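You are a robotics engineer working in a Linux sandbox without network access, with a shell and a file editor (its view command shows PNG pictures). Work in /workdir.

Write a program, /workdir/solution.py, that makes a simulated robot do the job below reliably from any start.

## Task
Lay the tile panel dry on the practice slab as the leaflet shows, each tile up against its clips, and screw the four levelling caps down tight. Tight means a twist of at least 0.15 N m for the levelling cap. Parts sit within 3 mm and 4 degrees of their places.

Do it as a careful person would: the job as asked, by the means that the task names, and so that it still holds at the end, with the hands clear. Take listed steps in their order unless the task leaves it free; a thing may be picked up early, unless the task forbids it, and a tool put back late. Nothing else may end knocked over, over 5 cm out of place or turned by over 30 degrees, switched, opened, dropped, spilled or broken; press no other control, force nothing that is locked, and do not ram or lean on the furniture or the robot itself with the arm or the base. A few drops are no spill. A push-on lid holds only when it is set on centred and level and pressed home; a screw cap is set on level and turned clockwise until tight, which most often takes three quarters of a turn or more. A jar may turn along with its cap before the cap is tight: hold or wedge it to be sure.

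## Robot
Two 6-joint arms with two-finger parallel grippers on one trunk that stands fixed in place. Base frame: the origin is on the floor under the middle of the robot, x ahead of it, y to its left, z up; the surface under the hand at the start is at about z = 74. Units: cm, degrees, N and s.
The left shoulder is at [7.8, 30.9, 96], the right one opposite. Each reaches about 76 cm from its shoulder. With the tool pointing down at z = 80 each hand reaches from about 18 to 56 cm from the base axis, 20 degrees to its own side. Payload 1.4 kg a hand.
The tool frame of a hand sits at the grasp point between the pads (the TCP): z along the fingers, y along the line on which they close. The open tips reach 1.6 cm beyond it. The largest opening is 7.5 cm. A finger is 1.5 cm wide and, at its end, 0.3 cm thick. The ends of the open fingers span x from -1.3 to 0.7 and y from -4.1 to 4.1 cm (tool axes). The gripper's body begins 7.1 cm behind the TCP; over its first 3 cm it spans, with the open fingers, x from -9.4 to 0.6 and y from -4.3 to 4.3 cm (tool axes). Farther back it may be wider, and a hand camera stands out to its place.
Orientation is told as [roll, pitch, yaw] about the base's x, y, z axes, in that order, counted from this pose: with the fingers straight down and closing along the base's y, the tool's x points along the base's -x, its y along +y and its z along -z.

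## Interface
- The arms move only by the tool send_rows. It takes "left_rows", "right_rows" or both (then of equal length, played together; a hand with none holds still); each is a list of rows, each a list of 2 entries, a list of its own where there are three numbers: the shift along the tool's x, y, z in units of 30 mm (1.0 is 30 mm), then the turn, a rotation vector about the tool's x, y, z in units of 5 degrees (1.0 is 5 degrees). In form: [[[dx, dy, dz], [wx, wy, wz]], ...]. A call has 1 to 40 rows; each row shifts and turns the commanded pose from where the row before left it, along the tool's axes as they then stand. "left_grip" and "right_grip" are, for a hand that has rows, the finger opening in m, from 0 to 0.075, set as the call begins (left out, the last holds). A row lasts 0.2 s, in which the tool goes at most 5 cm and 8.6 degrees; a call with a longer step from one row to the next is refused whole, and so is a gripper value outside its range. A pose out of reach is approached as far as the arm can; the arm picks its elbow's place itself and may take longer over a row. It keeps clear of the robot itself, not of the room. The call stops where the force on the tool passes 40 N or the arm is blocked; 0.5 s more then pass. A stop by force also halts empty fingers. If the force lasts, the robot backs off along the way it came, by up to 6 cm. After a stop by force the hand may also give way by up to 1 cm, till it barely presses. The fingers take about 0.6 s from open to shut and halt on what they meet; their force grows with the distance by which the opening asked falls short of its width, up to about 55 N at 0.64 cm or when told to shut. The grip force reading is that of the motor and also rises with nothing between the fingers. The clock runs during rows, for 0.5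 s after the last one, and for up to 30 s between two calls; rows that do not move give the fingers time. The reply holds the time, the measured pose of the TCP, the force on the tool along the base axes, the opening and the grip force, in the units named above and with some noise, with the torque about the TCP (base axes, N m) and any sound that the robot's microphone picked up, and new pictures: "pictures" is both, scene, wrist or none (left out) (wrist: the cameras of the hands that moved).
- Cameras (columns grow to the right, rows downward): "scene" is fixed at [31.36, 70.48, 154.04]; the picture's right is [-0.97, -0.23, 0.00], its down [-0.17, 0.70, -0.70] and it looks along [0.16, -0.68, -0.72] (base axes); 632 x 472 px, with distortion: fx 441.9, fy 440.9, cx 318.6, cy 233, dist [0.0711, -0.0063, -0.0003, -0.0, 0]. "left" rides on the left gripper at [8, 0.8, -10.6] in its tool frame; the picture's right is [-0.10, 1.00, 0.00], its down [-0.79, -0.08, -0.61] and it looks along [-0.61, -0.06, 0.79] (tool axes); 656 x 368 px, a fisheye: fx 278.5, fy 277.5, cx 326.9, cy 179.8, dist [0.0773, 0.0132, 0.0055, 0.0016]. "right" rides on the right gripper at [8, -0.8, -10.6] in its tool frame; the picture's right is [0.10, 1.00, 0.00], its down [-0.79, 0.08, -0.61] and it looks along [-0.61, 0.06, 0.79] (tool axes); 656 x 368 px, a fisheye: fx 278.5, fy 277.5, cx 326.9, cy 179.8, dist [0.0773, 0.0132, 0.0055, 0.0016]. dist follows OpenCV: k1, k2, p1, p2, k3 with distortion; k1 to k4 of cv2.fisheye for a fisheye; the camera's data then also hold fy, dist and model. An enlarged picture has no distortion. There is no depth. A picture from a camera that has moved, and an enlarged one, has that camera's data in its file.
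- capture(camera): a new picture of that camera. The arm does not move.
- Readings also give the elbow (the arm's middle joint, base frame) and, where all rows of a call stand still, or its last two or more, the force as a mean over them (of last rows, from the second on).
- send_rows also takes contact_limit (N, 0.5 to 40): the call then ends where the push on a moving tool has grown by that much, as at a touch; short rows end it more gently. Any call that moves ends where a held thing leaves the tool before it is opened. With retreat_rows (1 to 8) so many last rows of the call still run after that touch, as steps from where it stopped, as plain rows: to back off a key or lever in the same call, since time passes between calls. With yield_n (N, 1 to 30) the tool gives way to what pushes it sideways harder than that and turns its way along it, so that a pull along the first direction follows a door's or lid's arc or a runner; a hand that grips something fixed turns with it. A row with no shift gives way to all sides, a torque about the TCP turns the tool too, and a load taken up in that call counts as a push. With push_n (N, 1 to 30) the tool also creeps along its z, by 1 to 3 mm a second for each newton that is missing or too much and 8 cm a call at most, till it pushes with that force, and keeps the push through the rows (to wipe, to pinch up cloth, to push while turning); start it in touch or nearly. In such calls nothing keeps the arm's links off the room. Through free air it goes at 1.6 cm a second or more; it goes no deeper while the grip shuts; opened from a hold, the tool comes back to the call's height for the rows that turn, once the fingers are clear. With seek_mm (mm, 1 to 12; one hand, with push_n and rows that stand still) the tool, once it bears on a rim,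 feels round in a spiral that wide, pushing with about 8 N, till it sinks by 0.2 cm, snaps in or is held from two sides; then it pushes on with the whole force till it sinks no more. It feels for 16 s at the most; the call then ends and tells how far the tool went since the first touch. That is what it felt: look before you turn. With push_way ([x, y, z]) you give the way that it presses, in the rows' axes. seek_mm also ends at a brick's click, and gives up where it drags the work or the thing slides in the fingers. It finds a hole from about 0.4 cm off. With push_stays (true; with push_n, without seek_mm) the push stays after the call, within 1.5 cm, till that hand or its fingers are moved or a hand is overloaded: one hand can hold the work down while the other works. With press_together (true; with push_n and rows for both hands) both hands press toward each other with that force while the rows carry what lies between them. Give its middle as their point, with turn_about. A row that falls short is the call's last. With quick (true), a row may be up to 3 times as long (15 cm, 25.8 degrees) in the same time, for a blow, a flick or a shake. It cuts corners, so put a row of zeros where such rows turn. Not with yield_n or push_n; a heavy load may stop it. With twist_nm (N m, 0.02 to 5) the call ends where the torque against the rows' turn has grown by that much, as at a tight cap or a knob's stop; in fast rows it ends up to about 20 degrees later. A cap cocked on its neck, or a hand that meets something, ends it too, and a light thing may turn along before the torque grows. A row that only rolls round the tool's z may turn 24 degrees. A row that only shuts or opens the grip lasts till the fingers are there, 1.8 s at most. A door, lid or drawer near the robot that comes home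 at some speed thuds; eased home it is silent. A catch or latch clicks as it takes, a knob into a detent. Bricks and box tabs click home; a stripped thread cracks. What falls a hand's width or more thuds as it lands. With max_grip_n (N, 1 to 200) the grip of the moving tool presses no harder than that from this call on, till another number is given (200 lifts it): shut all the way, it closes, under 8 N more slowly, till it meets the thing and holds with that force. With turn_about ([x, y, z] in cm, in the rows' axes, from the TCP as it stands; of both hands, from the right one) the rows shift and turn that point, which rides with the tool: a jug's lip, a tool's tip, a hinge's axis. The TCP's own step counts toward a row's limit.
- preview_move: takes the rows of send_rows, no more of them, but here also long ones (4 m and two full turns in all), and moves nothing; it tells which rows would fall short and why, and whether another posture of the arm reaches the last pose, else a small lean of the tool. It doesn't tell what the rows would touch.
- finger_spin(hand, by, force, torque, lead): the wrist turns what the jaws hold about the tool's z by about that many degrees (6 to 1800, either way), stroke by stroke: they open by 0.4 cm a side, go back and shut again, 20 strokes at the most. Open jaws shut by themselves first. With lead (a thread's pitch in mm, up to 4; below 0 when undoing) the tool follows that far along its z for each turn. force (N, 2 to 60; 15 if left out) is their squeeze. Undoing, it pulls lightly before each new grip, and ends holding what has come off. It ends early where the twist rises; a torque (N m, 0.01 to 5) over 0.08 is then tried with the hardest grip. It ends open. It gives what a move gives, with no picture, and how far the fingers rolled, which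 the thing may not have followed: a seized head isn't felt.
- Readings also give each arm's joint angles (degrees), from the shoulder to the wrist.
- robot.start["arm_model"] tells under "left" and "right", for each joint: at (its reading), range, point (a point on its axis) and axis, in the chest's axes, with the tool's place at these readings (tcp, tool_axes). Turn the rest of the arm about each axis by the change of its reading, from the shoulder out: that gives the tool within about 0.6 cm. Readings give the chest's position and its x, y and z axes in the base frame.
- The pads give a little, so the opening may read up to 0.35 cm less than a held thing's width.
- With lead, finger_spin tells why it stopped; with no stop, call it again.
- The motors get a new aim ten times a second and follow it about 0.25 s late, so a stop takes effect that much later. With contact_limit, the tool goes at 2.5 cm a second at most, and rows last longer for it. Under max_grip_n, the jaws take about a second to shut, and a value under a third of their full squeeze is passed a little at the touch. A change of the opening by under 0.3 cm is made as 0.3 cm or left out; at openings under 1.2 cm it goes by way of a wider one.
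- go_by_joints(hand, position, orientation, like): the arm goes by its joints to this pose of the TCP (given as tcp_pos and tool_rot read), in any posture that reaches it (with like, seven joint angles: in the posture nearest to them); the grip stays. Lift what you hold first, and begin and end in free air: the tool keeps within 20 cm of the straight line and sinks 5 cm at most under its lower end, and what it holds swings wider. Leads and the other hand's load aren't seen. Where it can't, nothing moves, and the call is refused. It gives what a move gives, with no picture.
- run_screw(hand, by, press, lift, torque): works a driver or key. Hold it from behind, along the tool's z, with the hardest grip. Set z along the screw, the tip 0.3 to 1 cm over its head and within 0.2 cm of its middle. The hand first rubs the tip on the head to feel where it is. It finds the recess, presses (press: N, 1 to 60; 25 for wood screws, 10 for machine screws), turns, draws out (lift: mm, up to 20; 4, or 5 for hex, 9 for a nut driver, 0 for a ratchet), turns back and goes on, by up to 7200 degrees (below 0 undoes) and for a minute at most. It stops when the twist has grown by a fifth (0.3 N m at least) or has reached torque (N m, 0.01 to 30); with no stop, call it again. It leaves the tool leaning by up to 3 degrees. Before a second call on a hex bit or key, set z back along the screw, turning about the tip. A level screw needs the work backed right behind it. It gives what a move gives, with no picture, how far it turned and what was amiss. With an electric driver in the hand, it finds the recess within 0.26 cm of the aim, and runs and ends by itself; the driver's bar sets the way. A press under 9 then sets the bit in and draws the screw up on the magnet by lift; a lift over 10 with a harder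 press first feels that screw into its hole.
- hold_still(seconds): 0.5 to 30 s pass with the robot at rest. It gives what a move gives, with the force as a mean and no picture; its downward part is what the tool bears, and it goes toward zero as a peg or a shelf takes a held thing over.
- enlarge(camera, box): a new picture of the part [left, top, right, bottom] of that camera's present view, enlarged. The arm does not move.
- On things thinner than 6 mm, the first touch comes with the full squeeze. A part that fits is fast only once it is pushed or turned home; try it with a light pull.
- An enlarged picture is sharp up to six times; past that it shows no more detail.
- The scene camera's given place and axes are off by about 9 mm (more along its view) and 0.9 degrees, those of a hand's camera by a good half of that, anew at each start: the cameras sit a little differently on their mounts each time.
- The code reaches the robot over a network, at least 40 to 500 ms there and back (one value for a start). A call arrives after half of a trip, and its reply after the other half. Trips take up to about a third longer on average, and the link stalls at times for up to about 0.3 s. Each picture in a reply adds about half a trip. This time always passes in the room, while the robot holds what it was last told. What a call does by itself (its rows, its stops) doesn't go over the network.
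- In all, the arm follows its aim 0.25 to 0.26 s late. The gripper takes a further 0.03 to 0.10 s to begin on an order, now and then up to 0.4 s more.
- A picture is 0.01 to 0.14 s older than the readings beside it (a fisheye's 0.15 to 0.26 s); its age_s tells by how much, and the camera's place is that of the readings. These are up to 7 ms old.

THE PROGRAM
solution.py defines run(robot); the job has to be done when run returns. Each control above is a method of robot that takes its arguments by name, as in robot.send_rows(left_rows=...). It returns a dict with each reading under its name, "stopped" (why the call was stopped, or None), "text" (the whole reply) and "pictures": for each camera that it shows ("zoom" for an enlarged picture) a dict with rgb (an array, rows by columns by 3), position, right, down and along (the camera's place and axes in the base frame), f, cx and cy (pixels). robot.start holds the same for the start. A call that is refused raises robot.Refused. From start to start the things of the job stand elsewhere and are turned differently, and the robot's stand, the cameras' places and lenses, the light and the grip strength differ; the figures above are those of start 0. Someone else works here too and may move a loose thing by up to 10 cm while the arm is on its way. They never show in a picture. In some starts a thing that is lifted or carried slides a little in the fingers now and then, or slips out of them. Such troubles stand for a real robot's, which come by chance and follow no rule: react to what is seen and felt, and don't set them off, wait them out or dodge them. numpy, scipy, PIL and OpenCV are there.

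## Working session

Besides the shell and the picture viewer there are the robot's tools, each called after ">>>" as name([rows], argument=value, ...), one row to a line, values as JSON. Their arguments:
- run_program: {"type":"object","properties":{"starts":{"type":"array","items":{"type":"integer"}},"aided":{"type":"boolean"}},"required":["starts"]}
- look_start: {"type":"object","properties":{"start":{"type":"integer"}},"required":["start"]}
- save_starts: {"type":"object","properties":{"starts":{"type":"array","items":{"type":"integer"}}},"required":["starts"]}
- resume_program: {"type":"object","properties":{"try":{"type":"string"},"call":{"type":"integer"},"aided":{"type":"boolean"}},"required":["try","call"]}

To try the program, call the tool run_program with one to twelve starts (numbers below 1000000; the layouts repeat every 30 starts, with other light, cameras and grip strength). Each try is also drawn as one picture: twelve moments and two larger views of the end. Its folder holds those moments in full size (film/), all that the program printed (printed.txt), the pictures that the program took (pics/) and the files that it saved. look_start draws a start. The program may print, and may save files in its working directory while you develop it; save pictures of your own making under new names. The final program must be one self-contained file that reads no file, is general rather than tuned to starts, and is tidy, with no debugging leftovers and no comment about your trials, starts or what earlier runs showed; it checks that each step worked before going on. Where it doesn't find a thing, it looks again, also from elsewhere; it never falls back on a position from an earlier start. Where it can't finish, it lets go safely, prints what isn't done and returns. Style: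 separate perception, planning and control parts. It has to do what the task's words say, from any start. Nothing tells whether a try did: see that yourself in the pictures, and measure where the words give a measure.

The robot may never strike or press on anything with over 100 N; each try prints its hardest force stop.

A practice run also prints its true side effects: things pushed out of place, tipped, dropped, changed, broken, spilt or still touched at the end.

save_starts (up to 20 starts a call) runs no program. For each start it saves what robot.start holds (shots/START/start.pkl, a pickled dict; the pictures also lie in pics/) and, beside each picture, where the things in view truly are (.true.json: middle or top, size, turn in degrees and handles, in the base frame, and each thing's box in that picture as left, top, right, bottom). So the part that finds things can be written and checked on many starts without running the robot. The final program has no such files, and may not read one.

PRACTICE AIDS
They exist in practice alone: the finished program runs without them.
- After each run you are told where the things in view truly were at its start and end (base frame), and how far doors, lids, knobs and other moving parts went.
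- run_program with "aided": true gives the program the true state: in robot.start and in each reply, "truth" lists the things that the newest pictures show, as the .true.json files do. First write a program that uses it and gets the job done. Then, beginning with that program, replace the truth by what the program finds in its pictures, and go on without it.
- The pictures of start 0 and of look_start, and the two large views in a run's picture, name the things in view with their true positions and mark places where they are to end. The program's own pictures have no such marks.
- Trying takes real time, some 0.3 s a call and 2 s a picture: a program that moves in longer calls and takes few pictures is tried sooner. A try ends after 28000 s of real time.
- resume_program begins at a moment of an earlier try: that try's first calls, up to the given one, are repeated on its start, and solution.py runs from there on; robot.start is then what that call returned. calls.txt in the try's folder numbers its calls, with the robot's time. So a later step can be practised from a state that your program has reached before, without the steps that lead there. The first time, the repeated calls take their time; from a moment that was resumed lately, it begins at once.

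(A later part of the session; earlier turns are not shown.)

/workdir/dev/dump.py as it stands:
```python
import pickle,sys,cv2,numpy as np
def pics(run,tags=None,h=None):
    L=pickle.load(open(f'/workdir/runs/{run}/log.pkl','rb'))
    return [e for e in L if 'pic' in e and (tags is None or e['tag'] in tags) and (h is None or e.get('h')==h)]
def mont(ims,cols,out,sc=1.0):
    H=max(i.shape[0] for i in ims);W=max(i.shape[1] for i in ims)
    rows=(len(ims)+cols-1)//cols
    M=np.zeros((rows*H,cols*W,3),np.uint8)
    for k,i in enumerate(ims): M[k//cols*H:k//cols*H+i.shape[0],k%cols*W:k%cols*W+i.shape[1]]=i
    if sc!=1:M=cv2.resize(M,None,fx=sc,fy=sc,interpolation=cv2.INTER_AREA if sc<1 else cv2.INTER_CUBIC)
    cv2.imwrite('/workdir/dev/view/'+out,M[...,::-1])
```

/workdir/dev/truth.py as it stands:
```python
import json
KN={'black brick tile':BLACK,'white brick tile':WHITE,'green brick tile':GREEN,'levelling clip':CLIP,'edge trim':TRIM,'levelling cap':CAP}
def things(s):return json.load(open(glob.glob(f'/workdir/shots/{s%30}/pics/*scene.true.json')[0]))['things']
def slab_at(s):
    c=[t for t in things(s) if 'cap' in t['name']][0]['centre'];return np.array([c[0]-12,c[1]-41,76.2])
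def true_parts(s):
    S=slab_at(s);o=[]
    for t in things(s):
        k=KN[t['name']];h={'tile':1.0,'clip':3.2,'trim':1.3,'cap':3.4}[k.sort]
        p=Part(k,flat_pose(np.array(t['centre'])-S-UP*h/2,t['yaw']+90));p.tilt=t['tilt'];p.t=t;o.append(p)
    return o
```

View /workdir/runs/012_start24/film.png

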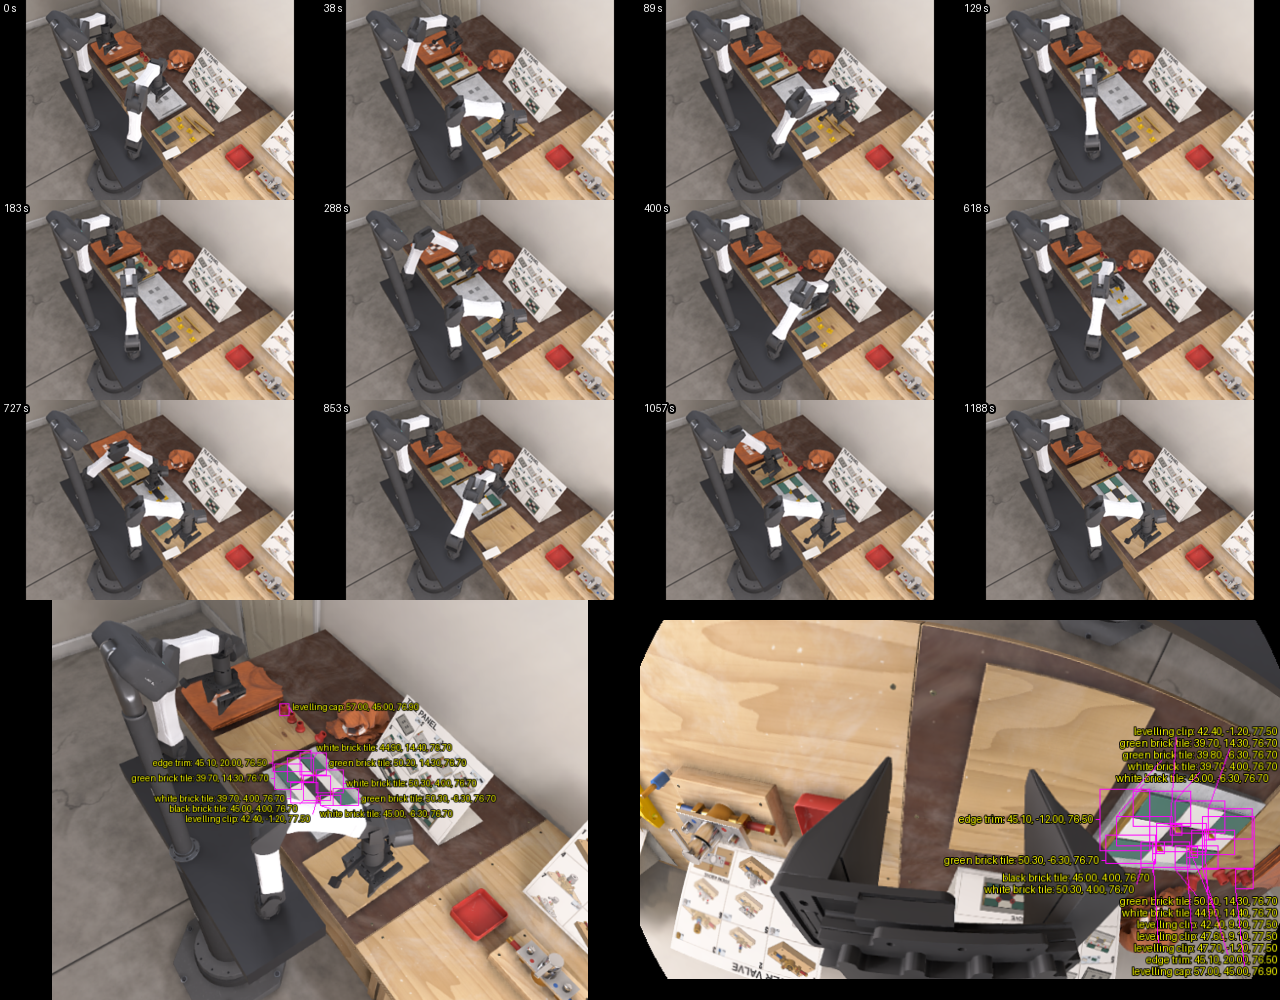

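```bash
cd /workdir/dev; cat > tr.py <<'E'
import pickle,sys,math
run=sys.argv[1];foot=eval(sys.argv[2]) if len(sys.argv)>2 else (47.7,9.2)
n=-1;last=None
with open(f'/workdir/runs/{run}/rec.pkl','rb') as f:
    while True:
        try:e=pickle.load(f)
        except EOFError:break
        if e[0] in('note','refused'):continue
        n+=1;t=e[2].get('truth')
        if t:
            T=t['things'] if isinstance(t,dict) else t
            s=' '.join(f"{t['name'][:1] if 'tile' in t['name'] else t['name'][-4:]}{t['centre']}{t['yaw']:.0f}/{t['tilt']}" for t in T if math.dist(t['centre'][:2],foot)<(6.5 if 'tile' in t['name'] else 2)).replace(', ',',')
            if s!=last:print(n,round(e[2]['time']),s)
            last=s
E
python3 tr.py 015_start24 | head -12; echo; python3 tr.py 013_start24 | head -30; cat ../runs/013_start24/printed.txt | head -70; cat an2.py
```

```text
0 1180 b[45.0,4.0,76.7]90/0 w[50.3,4.0,76.7]-90/0 g[50.2,14.3,76.7]-90/0 w[44.9,14.4,76.7]-89/0 clip[47.6,9.1,77.5]90/0
11 1202 b[45.0,4.0,76.7]90/0 w[50.3,4.0,76.7]-90/0 g[50.2,14.3,76.7]-90/0 w[44.9,14.4,76.7]-89/0 clip[47.6,9.1,77.5]90/0  cap[48.0,9.1,81.5]-89/0
12 1203 b[45.0,4.0,76.7]90/0 w[50.3,4.0,76.7]-90/0 g[50.2,14.3,76.7]-90/0 w[44.9,14.4,76.7]-89/0 clip[47.6,9.1,77.5]90/0  cap[48.1,9.1,81.5]-89/0
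14 1206 b[45.0,4.0,76.7]90/0 w[50.3,4.0,76.7]-90/0 g[50.2,14.3,76.7]-90/0 w[44.9,14.4,76.7]-89/0 clip[47.6,9.1,77.5]90/0  cap[47.8,9.3,80.5]-89/1
15 1208 b[45.0,4.0,76.7]90/0 w[50.6,3.9,76.7]-93/0 g[50.4,14.4,76.7]-89/0 w[44.9,14.4,76.7]-89/0 clip[47.8,9.2,77.5]90/1  cap[47.8,9.1,80.1]-89/1
16 1211 b[45.0,4.0,76.7]90/0 w[50.6,3.9,76.7]-93/0 g[50.4,14.4,76.7]-89/0 w[44.9,14.4,76.7]-89/0 clip[47.7,9.2,77.5]89/1  cap[47.7,9.1,80.0]-138/1
20 1216 b[45.0,4.0,76.7]90/0 w[50.6,3.9,76.7]-93/0 g[50.4,14.4,76.7]-89/0 w[44.9,14.4,76.7]-89/0 clip[47.7,9.2,77.5]89/0  cap[47.7,9.2,80.0]-138/0
28 1242 b[45.0,4.0,76.7]90/0 w[50.6,3.9,76.7]-93/0 g[50.4,14.4,76.7]-89/0 w[44.9,14.4,76.7]-89/0 clip[47.7,9.2,77.5]88/0  cap[47.7,9.2,79.9]44/0
31 1260 b[45.0,4.0,76.7]90/0 w[50.6,3.9,76.7]-93/0 g[50.4,14.4,76.7]-89/0 w[44.9,14.4,76.7]-89/0 clip[47.7,9.2,77.5]88/0  cap[47.7,9.2,79.7]-135/0
35 1279 b[45.0,4.0,76.7]90/0 w[50.6,3.9,76.7]-93/0 g[50.4,14.4,76.7]-89/0 w[44.9,14.4,76.7]-89/0 clip[47.7,9.2,77.5]88/1  cap[47.7,9.2,79.6]48/1
36 1280 b[45.0,4.0,76.7]90/0 w[50.6,3.9,76.7]-93/0 g[50.4,14.4,76.7]-89/0 w[44.9,14.4,76.7]-89/0 clip[47.7,9.2,77.5]88/1  cap[47.7,9.2,79.6]47/1
37 1281 b[45.0,4.0,76.7]90/0 w[50.6,3.9,76.7]-93/0 g[50.4,14.4,76.7]-89/0 w[44.9,14.4,76.7]-89/0 clip[47.7,9.2,77.5]88/0  cap[47.7,9.2,79.6]48/0

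0 1180 b[45.0,4.0,76.7]90/0 w[50.3,4.0,76.7]-90/0 g[50.2,14.3,76.7]-90/0 w[44.9,14.4,76.7]-89/0 clip[47.6,9.1,77.5]90/0
11 1203 b[45.0,4.0,76.7]90/0 w[50.3,4.0,76.7]-90/0 g[50.2,14.3,76.7]-90/0 w[44.9,14.4,76.7]-89/0 clip[47.6,9.1,77.5]90/0  cap[47.8,9.1,81.2]-89/0
12 1204 b[45.0,4.0,76.7]90/0 w[50.3,4.0,76.7]-90/0 g[50.2,14.3,76.7]-90/0 w[44.9,14.4,76.7]-89/0 clip[47.6,9.1,77.5]90/0  cap[47.9,9.1,81.2]-89/0
14 1206 b[45.0,4.0,76.7]90/0 w[50.3,4.0,76.7]-90/0 g[50.2,14.3,76.7]-90/0 w[44.9,14.4,76.7]-89/0 clip[47.6,9.1,77.5]90/0  cap[47.7,9.2,80.6]-89/0
15 1208 b[45.0,4.0,76.7]90/0 w[50.3,4.0,76.7]-90/0 g[50.2,14.3,76.7]-90/0 w[44.9,14.4,76.7]-89/0 clip[47.6,9.1,77.5]90/0  cap[47.7,9.2,80.4]-89/0
16 1210 b[45.0,4.0,76.7]90/0 w[50.3,4.0,76.7]-90/0 g[50.3,14.3,76.7]-90/0 w[44.9,14.4,76.7]-89/0 clip[47.7,9.2,77.5]90/0  cap[47.7,9.2,80.1]-89/1
17 1212 b[45.0,4.0,76.7]90/0 w[50.3,4.0,76.7]-90/0 g[50.3,14.3,76.7]-89/0 w[44.9,14.4,76.7]-89/0 clip[47.7,9.1,77.5]90/0  cap[47.7,9.1,80.1]-89/0
21 1217 b[45.0,4.0,76.7]90/0 w[50.3,4.0,76.7]-90/0 g[50.3,14.3,76.7]-89/0 w[44.9,14.4,76.7]-89/0 clip[47.6,9.1,77.5]90/0  cap[47.7,9.1,80.1]-89/0
22 1220 b[45.0,4.0,76.7]90/0 w[50.3,4.0,76.7]-90/0 g[50.3,14.3,76.7]-89/0 w[44.9,14.4,76.7]-89/0 clip[47.7,9.1,77.5]88/0  cap[47.7,9.1,80.0]-128/0
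23 1223 b[45.0,4.0,76.7]90/0 w[50.3,4.0,76.7]-90/0 g[50.3,14.3,76.7]-89/0 w[44.9,14.4,76.7]-89/0 clip[47.7,9.1,77.5]88/1  cap[47.7,9.1,80.0]-168/1
24 1224 b[45.0,4.0,76.7]90/0 w[50.3,4.0,76.7]-90/0 g[50.3,14.3,76.7]-89/0 w[44.9,14.4,76.7]-89/0 clip[47.7,9.1,77.5]88/1  cap[47.7,9.1,80.0]-169/1
27 1227 b[45.0,4.0,76.7]90/0 w[50.3,4.0,76.7]-90/0 g[50.3,14.3,76.7]-89/0 w[44.9,14.4,76.7]-89/0 clip[47.7,9.2,77.5]88/0  cap[47.7,9.2,80.0]-168/0
29 1233 b[45.0,4.0,76.7]90/0 w[50.3,4.0,76.7]-90/0 g[50.3,14.4,76.7]-89/0 w[44.9,14.4,76.7]-89/0 clip[47.7,9.2,77.5]88/0  cap[47.7,9.2,80.0]-168/0
30 1236 b[45.0,4.0,76.7]90/0 w[50.3,4.0,76.7]-90/0 g[50.3,14.4,76.7]-89/0 w[44.9,14.4,76.7]-89/0 clip[47.7,9.2,77.5]88/0  cap[47.7,9.2,80.0]152/0
31 1239 b[45.0,4.0,76.7]90/0 w[50.3,4.0,76.7]-90/0 g[50.3,14.4,76.7]-89/0 w[44.9,14.4,76.7]-89/0 clip[47.7,9.2,77.5]88/0  cap[47.7,9.2,79.9]112/0
32 1240 b[45.0,4.0,76.7]90/0 w[50.3,4.0,76.7]-90/0 g[50.3,14.4,76.7]-89/0 w[44.9,14.4,76.7]-89/0 clip[47.7,9.2,77.5]88/0  cap[47.7,9.1,79.9]111/0
[(array([11.93, 41.  ,  0.73]), 0), (array([11.95, 35.05,  0.75]), 0), (array([11.98, 29.06,  0.73]), 0), (array([15.83, 20.45,  0.33]), 32)]
#3 slip the cap at x = 3, y = 5 left [11.4 41.1  2.2] yaw-2 t30 r-0 0.20422712290732686 [11.84 41.12  0.76]
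   at 1 [ 0.31  0.08  0.1  -0.03 -0.47 -0.12]
   width 2.56 2.6
   #10 grip 0.85 0.71 [ 0.06 -0.02  0.    0.14  0.25 -0.15] False
   #13 grip 0.86 0.71 [-0.    0.    0.02  0.06 -0.12  0.  ] True
 put [2.6 5.2 4.2] yaw-0 t31 r0 0.0 hover [ 0.07 -0.04 -0.31 -0.07 -0.   -0.24]
  level 2.2 [-0.09  0.09  1.95  0.12  0.11 -0.07] F[ 2.   -1.92 -5.22] M[0.39 0.11 0.2 ] | read F[ 0.9 -0.1  3. ] M[ 0.02  0.11 -0.11] g22.2 
  level 1.7 [-0.11  0.06  1.68  0.11  0.16  0.15] F[ 3.34 -2.53 -5.75] M[0.51 0.34 0.2 ] | read F[-1.2  1.7  2.5] M[-0.01  0.08 -0.1 ] g22.9 
  level 1.2 [-0.13  0.02  1.32  0.06  0.2   0.01] F[ 0.77 -0.25 -7.36] M[-0.1  -0.48 -0.17] | read F[-2.   1.7  4.7] M[0.04 0.04 0.09] g22.4 
  level 0.7 [-0.11 -0.01  1.27  0.11  0.13 -0.19] F[ 0.53  0.08 -9.67] M[-0.24 -0.8  -0.21] | read F[-1.2  1.1  7.2] M[0.06 0.14 0.05] g21.9 
   #20 grip 0.82 0.71 [-0.   -0.01 -0.01  0.1  -0.04 -0.05] True
  pressed [-0.13 -0.02  1.28  0.08  0.15 -0.34] [([47.7, 9.1, 80.1], -89.0, 0)]
time: 1215.0
left_tcp_pos: [47.14, 8.14, 82.88]
left_tool_rot: [-2.7, -33.4, -0.8]
left_contact_force: [0.8, 0.3, -1.8]
left_mean force: [0.83, 0.14, -2.27]
left_moment: [0.0, -0.1, 0.07]
left_grip_width: 2.56
left_grasp_force: 22.8
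left_joint angles: [30.5, 31.8, 0.0, 102.7, 14.5, 103.3, 25.1]
left_elbow: [19.71, 21.88, 118.41]
right_tcp_pos: [27.56, -41.93, 96.09]
right_tool_rot: [-0.3, 0.3, -0.6]
right_contact_force: [2.0, -1.8, -0.3]
right_mean force: [2.3, -0.88, 0.23]
right_moment: [0.03, -0.08, 0.05]
right_grip_width: 7.5
right_grasp_force: 0.0
right_joint angles: [-24.5, 3.3, 0.0, 105.6, 71.3, 90.4, -23.9]
right_elbow: [9.19, -31.49, 122.4]
left joints allow a turn about the tool's z of: [150.0, -90.0]
chest position: [-0.01, -0.0, 96.0]
chest axes: [[1.0, 0.0, 0.0], [0.0, 1.0, 0.0], [0.0, 0.0, 1.0]]
  k0 f10 a40 [-0.25  0.15 -0.26  0.23  0.39  0.81] F[16.95 -7.51 -4.7 ] M[ 1.79  3.84 -0.43] | read F[-7.   2.2  4. ] M[ 0.05 -0.1   0.13] g12.0 
  k0 f10 a80 [-0.02  0.16 -0.05  0.53  0.02  1.  ] F[ 3.57 -0.69 -1.66] M[ 0.24  0.9  -0.42] | read F[-7.5  1.7  4.4] M[-0.   -0.15  0.12] g12.6 
   #25 grip 0.81 0.71 [ 0.03  0.02 -0.02 -0.28  0.65  0.15] True
    #25 cap [-0.    0.23  1.18] 1.2 [([47.7, 9.1, 80.0], -169.0, 1)]
    back [-0.03 -0.02 -0.17  0.08  0.11 -0.86]
  k1 f10 a40 [-0.12  0.13 -0.36  0.43  0.49  0.72] F[12.61 -5.47 -4.24] M[ 1.28  2.85 -0.34] | read F[-7.   2.7  4. ] M[ 0.02 -0.1   0.16] g11.6 
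  k1 f10 a80 [-0.02  0.07 -0.15  0.47 -0.39  0.49] F[ 6.68 -1.53 -0.81] M[ 0.57  1.71 -0.63] | read F[-7.5  1.8  2.3] M[ 0.   -0.1   0.12] g10.8 
   #33 grip 0.77 0.71 [ 0.13 -0.03 -0.11  0.27  0.97 -0.15] True
    #33 cap [-0.    0.23  1.09] 1.3 [([47.7, 9.1, 79.9], 111.0, 0)]
    back [-0.01 -0.08 -0.12 -0.01 -0.16 -1.02]
  k2 f10 a40 [-0.17  0.13 -0.34  0.34  0.57  0.8 ] F[13.66 -5.93 -4.38] M[ 1.4   3.08 -0.37] | read F[-7.4  2.   3.2] M[-0.01 -0.12  0.13] g13.4 
  k2 f10 a80 [-0.03  0.12 -0.13  0.37 -0.02  0.65] F[ 3.66 -0.82 -1.2 ] M[ 0.32  0.94 -0.4 ] | read F[-7.9  1.7  1.7] M[-0.02 -0.04  0.08] g12.9 
   #41 grip 0.76 0.74 [ 0.03 -0.08 -0.12  0.55  0.65 -0.31] True
    #41 cap [-0.02  0.23  1.02] 1.2 [([47.7, 9.2, 79.9], 32.0, 0)]
    back [-0.05  0.07 -0.17 -0.06 -0.02 -0.81]
  k3 f10 a40 [-0.21  0.15 -0.39  0.65  0.23  0.66] F[16.67 -7.09 -4.  ] M[ 1.7   3.84 -0.41] | read F[-7.4  2.   2.4] M[-0.   -0.08  0.13] g10.5 
  k3 f10 a80 [ 0.01  0.12 -0.16  0.62 -0.15  0.64] F[ 2.88 -0.41 -1.21] M[ 0.19  0.76 -0.34] | read F[-8.   1.6  3.2] M[ 0.04 -0.13  0.16] g10.1 
   #49 grip 0.82 0.69 [ 0.04  0.06 -0.12 -0.2   0.84  0.07] True
    #49 cap [0.01 0.2  0.96] 1.6 [([47.7, 9.1, 79.8], -46.0, 0)]
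    back [-0.14  0.02 -0.11  0.07  0.02 -0.88]
  k4 f10 a40 [-0.22  0.17 -0.25  0.49  0.6   0.74] F[14.11 -6.14 -4.99] M[ 1.41  3.14 -0.36] | read F[-7.4  1.6  3.9] M[ 0.04 -0.06  0.13] g13.5 
  k4 f10 a80 [-0.02  0.17 -0.04  0.54 -0.1   0.92] F[ 5.15 -1.18 -1.54] M[ 0.4   1.29 -0.54] | read F[-6.9  2.3  2.9] M[ 0.03 -0.13  0.12] g13.7 
   #57 grip 0.72 0.71 [ 0.14  0.02 -0.07 -0.24  0.88  0.12] True
    #57 cap [-0.01  0.23  0.88] 1.4 [([47.7, 9.2, 79.7], -125.0, 0)]
    back [-0.17 -0.   -0.14 -0.01 -0.06 -0.89]
  k5 f10 a40 [-0.25  0.16 -0.29  0.56  0.28  0.82] F[17.7  -7.55 -4.57] M[ 1.79  4.04 -0.45] | read F[-7.3  2.4  3.7] M[-0.01 -0.08  0.13] g9.8 
  k5 f10 a80 [-0.06  0.13 -0.1   0.63 -0.58  0.64] F[10.88 -2.75 -0.77] M[ 0.94  2.74 -0.97] | read F[-7.5  1.7  2.2] M[ 0.02 -0.09  0.14] g10.3 
   #65 grip 0.65 0.69 [ 0.12 -0.01 -0.09  0.06  0.86 -0.04] True
    #65 cap [-0.01  0.17  0.79] 1.4 [([47.7, 9.1, 79.7], 157.0, 0)]
    back [-0.26 -0.02 -0.19  0.12  0.05 -1.03]
  k6 f10 a40 [-0.36  0.23 -0.28  0.42  0.22  1.05] F[22.45 -9.76 -4.49] M[ 2.37  5.18 -0.56] | read F[-6.6  2.1  3.1] M[ 0.01 -0.06  0.09] g11.5 
  k6 f10 a80 [-0.06  0.23 -0.07  0.5  -0.26  0.95] F[ 9.59 -2.64 -1.09] M[ 0.86  2.4  -0.9 ] | read F[-8.2  2.5  3.1] M[-0.02 -0.12  0.16] g11.6 
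   #73 grip 0.69 0.67 [ 0.16 -0.02 -0.1   0.11  0.92 -0.03] True
    #73 cap [-0.02  0.19  0.76] 1.3 [([47.7, 9.1, 79.6], 77.0, 0)]
    back [-0.26  0.09 -0.19 -0.02  0.25 -0.87]
exec(open('/workdir/dev/lib.py').read())
run,a,b=sys.argv[1],int(sys.argv[2]),int(sys.argv[3])
for e in records(run):
    if e[0]=='note':
        n=e[1]
        if a<=e[2]<=b and n['tag']=='follow':print('   q',n['q'].round(1),'q-goal',n['q']-n['goal'],'cmd-q',n['cmd']-n['q'],'dirs',n['dirs'].astype(int))
    elif e[0] not in('refused','start') and a<=e[2]['_n']<=b:
        r=e[2];h='left' if 'left_rows' in e[1] else 'right'
        if e[0]=='send_rows':print(r['_n'],h,len(e[1][h+'_rows']),{k:v for k,v in e[1].items() if 'rows' not in k},'F',r[h+'_contact_force'],'w',r[h+'_grip_width'],r['stopped'] or '', [l for l in r['text'].split('\n') if 'sound' in l or 'reach' in l])Traceback (most recent call last):
  File "/workdir/dev/tr.py", line 13, in <module>
    if s!=last:print(n,round(e[2]['time']),s)
                             ~~~~^^^^^^^^
KeyError: 'time'
```

```bash
cd /workdir/dev; cat t30.py; echo ------; cat tp.py; echo ------; cat lib.py; grep -n "trim" -A16 ../runs/012_start0/printed.txt | head -70
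```

```text
exec(open('/workdir/dev/lib.py').read())
class A:
    def __init__(s,side,xy):
        s.hand='left' if side>0 else 'right';s.calibration=Calibration(Linkage(side,(0,0,96)),np.eye(4));s.calibration.base=pose((-xy[0],-xy[1],-76.2))
steps=leaflet_steps()
for xy in [(55,-2),(55,9),(55,4),(55,-6),(50,-12),(45,4),(50,0),(45,-1),(47,-12)]:
    arms=[A(1,xy),A(-1,xy)];parts=[Part(p.kind,p.pose) for st in steps[:-2] for p in st];o=[]
    for p in steps[-2]+steps[-1]:
        own=[q for q in parts if not(q.kind is CLIP and norm(q.pose[:2,3]-p.pose[:2,3])<1)]
        t=time.time();s=plan_stroke(arms,Terrain(own),p.pose[:3,3]);parts.append(Part(CAP,p.pose))
        o.append(s and f'{s.arm.hand[0]} {s.angle} t{np.degrees(np.arcsin(-s.tools[0][2,0])):.0f} o{s.opening:.1f} c{s.cost:.1f}')
    print(xy,o,round(time.time()-t,2))
------
exec(open('/workdir/dev/lib.py').read());exec(open('/workdir/dev/truth.py').read())
class A:
    def __init__(s,h,S):
        s.hand=h;s.calibration=Calibration(Linkage(1 if h=='left' else -1,(0,0,96)),np.eye(4));s.calibration.base=pose(-S)
def desc(T):
    z=T[:3,2];y=T[:3,1];return f'yaw{math.degrees(math.atan2(-y[0],y[1])):.0f} t{math.degrees(math.asin(-T[2,0])):.0f} r{math.degrees(math.asin(y[2])):.0f}'
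def sim(s,v=True):
    S=slab_at(s);arms=[A(h,S) for h in('left','right')];P=true_parts(s)
    while sum(p.kind is CAP for p in P)<4:P.append(Part(CAP,flat_pose((12,41-6*sum(p.kind is CAP for p in P),-1))))
    out=[];t0=time.time();worst=0;rel=0;wp=0
    for step in leaflet_steps():
        while step:
            R=[best_route(arms,[p for p in P if p.kind is pl.kind and not p.placed],P,pl) for pl in step];r=max(R,key=lambda r:r.cost if r else 0)
            pk=r.pick()
            if pk is None:out.append('FAIL '+r.place.name);step.remove(r.place);continue
            pu=r.put(pk.arm,pk.grip);worst=max(worst,r.cost)
            if v:print(f'{r.place.name:46s} {r.cost:.1f} {pk.arm.hand} {r.part.centre} {desc(pk.tool)} {pk.cost:.1f} -> {"" if pu.is_final else pu.way.rest[:3,3]} {desc(pu.poses[-1]@pk.grip.tool)} {pu.cost:.1f}')
            r.part.pose=pu.way.rest
            if pu.is_final:
                pl=r.place
                if pl.outward is not None:
                    p=plan_push(arms,Terrain(P),pl.pose[:3,3]+pl.outward*3.25-Y_AXIS*np.sign(pl.pose[1,3]),-pl.outward,6.8,(.3,.95))
                    if v:print('    push',p and (p.arm.hand,desc(p.tool),round(p.cost,1)))
                    wp=max(wp,p.cost if p else 99)
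                r.part.pose=r.place.pose;r.part.placed=True;step.remove(r.place)
            else:rel+=1
            if rel>25:return
    print(s,S[:2],'worst %.1f push %.1f relays %d %.0fs'%(worst,wp,rel,time.time()-t0),out)
if __name__=='__main__':
    for s in sys.argv[1:]:sim(int(s),len(sys.argv)==2)
------
import sys;sys.path.insert(0,"/workdir/dev")
import glob,pickle,time,sys,os
for f in sorted(glob.glob('/workdir/dev/src/*.py')): exec(compile(open(f).read(),f,'exec'))
np.set_printoptions(precision=2,suppress=True,linewidth=170)
from dump import mont
def draw(im,kind,placed,look,view,others=(),col=(0,255,255),sc=1):
    vis=visible_edges(kind.shape,placed,look,others);t=Trace(kind,placed,look,view,vis,2)
    if t.count:
        for p,o in zip(t.pixels,t.outline):cv2.circle(im,tuple(int(round(((x+.5)*sc-.5)*8)) for x in p),8,col if o else (255,0,255),-1,cv2.LINE_AA,3)
def img(view,sc=1):
    im=np.clip(view.image*175,0,255).astype(np.uint8)
    return cv2.resize(im,None,fx=sc,fy=sc,interpolation=cv2.INTER_CUBIC) if sc!=1 else im.copy()
def drawres(im,kind,placed,look,view,others=(),sc=1):
    vis=visible_edges(kind.shape,placed,look,others);t=Trace(kind,placed,look,view,vis,3)
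    if not t.count:return
    o,st=t.matches(np.zeros(t.count),2.2);noise=np.hypot(0.35,0.015*np.linalg.norm(t.gain,axis=1))
    for p,oo,s,n,ol in zip(t.pixels,o,st,noise,t.outline):
        col=((0,255,0) if ol else (0,200,255)) if abs(oo)<2.2*n and s>0.12 else (255,0,0) if s>0.12 else (255,0,255)
        cv2.circle(im,tuple(int(round(((x+.5)*sc-.5)*8)) for x in p),9,col,-1,cv2.LINE_AA,3)
def records(run):
    d=run if run.startswith('/') else '/workdir/runs/'+run;out=[];n=0
    with open(d+'/rec.pkl','rb') as f:
        while True:
            try:e=pickle.load(f)
            except EOFError:break
            if e[0] not in('note','refused'):
                if e[0]!='start':n+=1
                e[2]['_n']=n;e[2]['_d']=d
            out.append(e)
    files={k:iter(sorted(glob.glob(f'{d}/pics/*_{k}.png'),key=lambda f:int(os.path.basename(f).split('_')[0]))) for k in('left','right','scene','zoom')}
    for e in out:
        if e[0] not in('note','refused'):
            for k,p in e[2]['pictures'].items():p['file']=next(files[k],None)
    return out
def with_rgb(r):
    r=dict(r);r['pictures']={k:dict(p,rgb=cv2.imread(p['file'])[...,::-1].copy()) for k,p in r['pictures'].items()};return r
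class End(BaseException):pass
class Replay:
    class Refused(Exception):pass
    def __init__(s,run,stop=None):
        s.L=[e for e in records(run) if e[0]!='note'];s.start=with_rgb(s.L[0][2]);s.i=0;s.n=0;s.stop=stop
    def note(s,**kw):pass
    def __getattr__(s,name):
        def g(**kw):
            s.i+=1
            if s.i>=len(s.L) or (s.stop and s.n>=s.stop):raise End('end')
            e=s.L[s.i]
            if e[0]=='refused':raise s.Refused(e[2])
            if e[0]!=name:raise End(f'diverged at {s.n+1}: {name} vs {e[0]}')
            s.n+=1;return with_rgb(e[2])
        return g
1:#45 the edge trim at y = 16: right [  6.4 -42.7   1. ] yaw-82 t20 r12 cost 3.7
2-   at 0 [-0.02 -0.15  0.09  0.08  0.01 -0.18]
3-   width 0.9 1.0
4-   #50 grip 0.98 0.60 [ 0.09  0.   -0.05  0.18  0.8  -0.09] False
5-   #53 grip 0.99 0.59 [-0.04  0.   -0.05  0.12 -0.9  -0.04] True
6-  #53 put False [-8.5 -1.6  1.9] yaw90 t20 r0 2.0 [0. 0. 0.]
7-   hover [ 0.13 -0.07 -0.01  0.8  -0.41 -0.25]
8-   level 0.9 rise 0.12 [ 0.24  0.12  0.09  0.2  -0.21  0.21]
9-   level -0.2 rise 0.12 [ 0.15  0.11  0.09  0.16 -0.12  0.09]
10-   #57 grip 0.99 0.59 [ 0.   -0.   -0.03  0.11  0.05 -0.05] True
11-   seen [ 0.21  0.01  0.09  0.   -0.39  0.02]
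12:#65 the edge trim at y = 16: left [-8.2 -1.2  1.9] yaw-90 t27 r-2 cost 0.5
13-   at 0 [-0.17 -0.16  0.06  0.31  0.15 -0.07]
14-   width 0.86 1.0
15-   #70 grip 0.88 0.61 [-0.41 -0.17  0.42  4.19 -2.03 -2.33] True
16-   #73 grip 0.96 0.61 [-0.04 -0.   -0.02 -0.09 -0.66  0.14] True
17-  #73 put True [-0.7 16.1  2. ] yaw0 t27 r2 0.0 [1. 1. 0.]
18-   hover [-0.12 -0.08 -0.11  0.32 -0.4  -0.27]
19-   level 0.9 rise 0.09 [ 0.05 -0.05  0.05  0.26 -0.21 -0.02]
20-   level -0.2 rise -0.09 [ 0.04  0.02 -0.1   0.14 -0.09  0.03]
21-   slide [ 0.8  0.  -1.2] miss [ 0.06  0.08 -0.32] [ 0.19 -0.04 -0.09]
22-   slide [ 0.8  0.  -1.2] miss [ 0.27  0.2  -0.09] [ 0.23 -0.34  0.01]
23-   slide [ 0.8  0.8 -1.2] miss [ 0.46  0.06 -0.01] [-0.41 -0.7   0.26]
24-   #83 grip 0.96 0.60 [-0.02  0.01 -0.01 -0.19 -0.29  0.06] True
25-  #83 put True [-0.7 16.1  2. ] yaw0 t27 r1 0.0 [1. 1. 0.]
26-   hover [-0.1   0.07 -0.1   0.37 -0.34 -0.04]
27-   level 0.9 rise 0.10 [ 0.03  0.01  0.07  0.27 -0.17 -0.04]
28-   level -0.2 rise -0.18 [-0.04  0.03 -0.2   0.31  0.08 -0.02]
--
61:#133 the edge trim at y = 16: left [-4.1 16.   1.3] yaw-0 t9 r-1 cost 17.1
62-   at 1 [ 0.06  0.05  0.28 -0.03 -0.24  0.07]
63-   width 0.9 1.0
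64-   #140 grip 0.92 0.37 [-0.35 -0.16 -0.    2.96  0.83  0.03] True
65-   #143 grip 0.92 0.36 [-0.01  0.   -0.01  0.03 -0.1  -0.06] True
66-  #143 put True [-4.4 16.1  2. ] yaw1 t11 r-0 0.0 [1. 1. 0.]
67-   hover [-0.16  0.08  0.04  0.3   0.09  0.1 ]
68-   level 0.9 rise 0.22 [-0.06  0.06  0.18  0.15 -0.34  0.09]
69-   level -0.2 rise 0.41 [ 0.28 -0.    0.31 -0.02 -0.75  0.11]
70-   slide [ 0.8  0.  -1.2] miss [ 0.19  0.22 -0.22] [ 0.14 -0.29  0.17]
71-   slide [ 0.8  0.  -1.2] miss [ 0.3   0.3  -0.05] [ 0.11 -0.4   0.36]
72-   slide [ 0.8  0.8 -1.2] miss [0.53 0.61 0.07] [ 0.79 -1.03  0.77]
73-   #153 grip 0.92 0.36 [-0.   -0.   -0.    0.09 -0.04 -0.07] True
74-  #153 put True [-4.4 16.1  2. ] yaw0 t11 r0 0.0 [1. 1. 0.]
75-   hover [-0.22  0.06  0.06 -0.21 -0.02  0.06]
76-   level 0.9 rise 0.64 [ 0.34 -0.02  0.51 -0.21 -0.94  0.07]
77-   #159 grip 0.92 0.36 [ 0.    0.    0.01  0.03  0.05 -0.02] True
--
215:Not done: the edge trim at y = 16, the edge trim at y = -16, the clip at x = 3, y = 5, the clip at x = 3, y = -5, the clip at x = -3, y = 5, the clip at x = -3, y = -5, the white tile in the middle row at y = 10, the black tile in the middle row at y = 0, the white tile in the middle row at y = -10, the green tile in the far row at y = 10, the white tile in the far row at y = 0, the green tile in the far row at y = -10, the green tile in the near row at y = 10, the white tile in the near row at y = 0, the green tile in the near row at y = -10, the cap at x = 3, y = 5, the cap at x = 3, y = -5, the cap at x = -3, y = 5, the cap at x = -3, y = -5
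```

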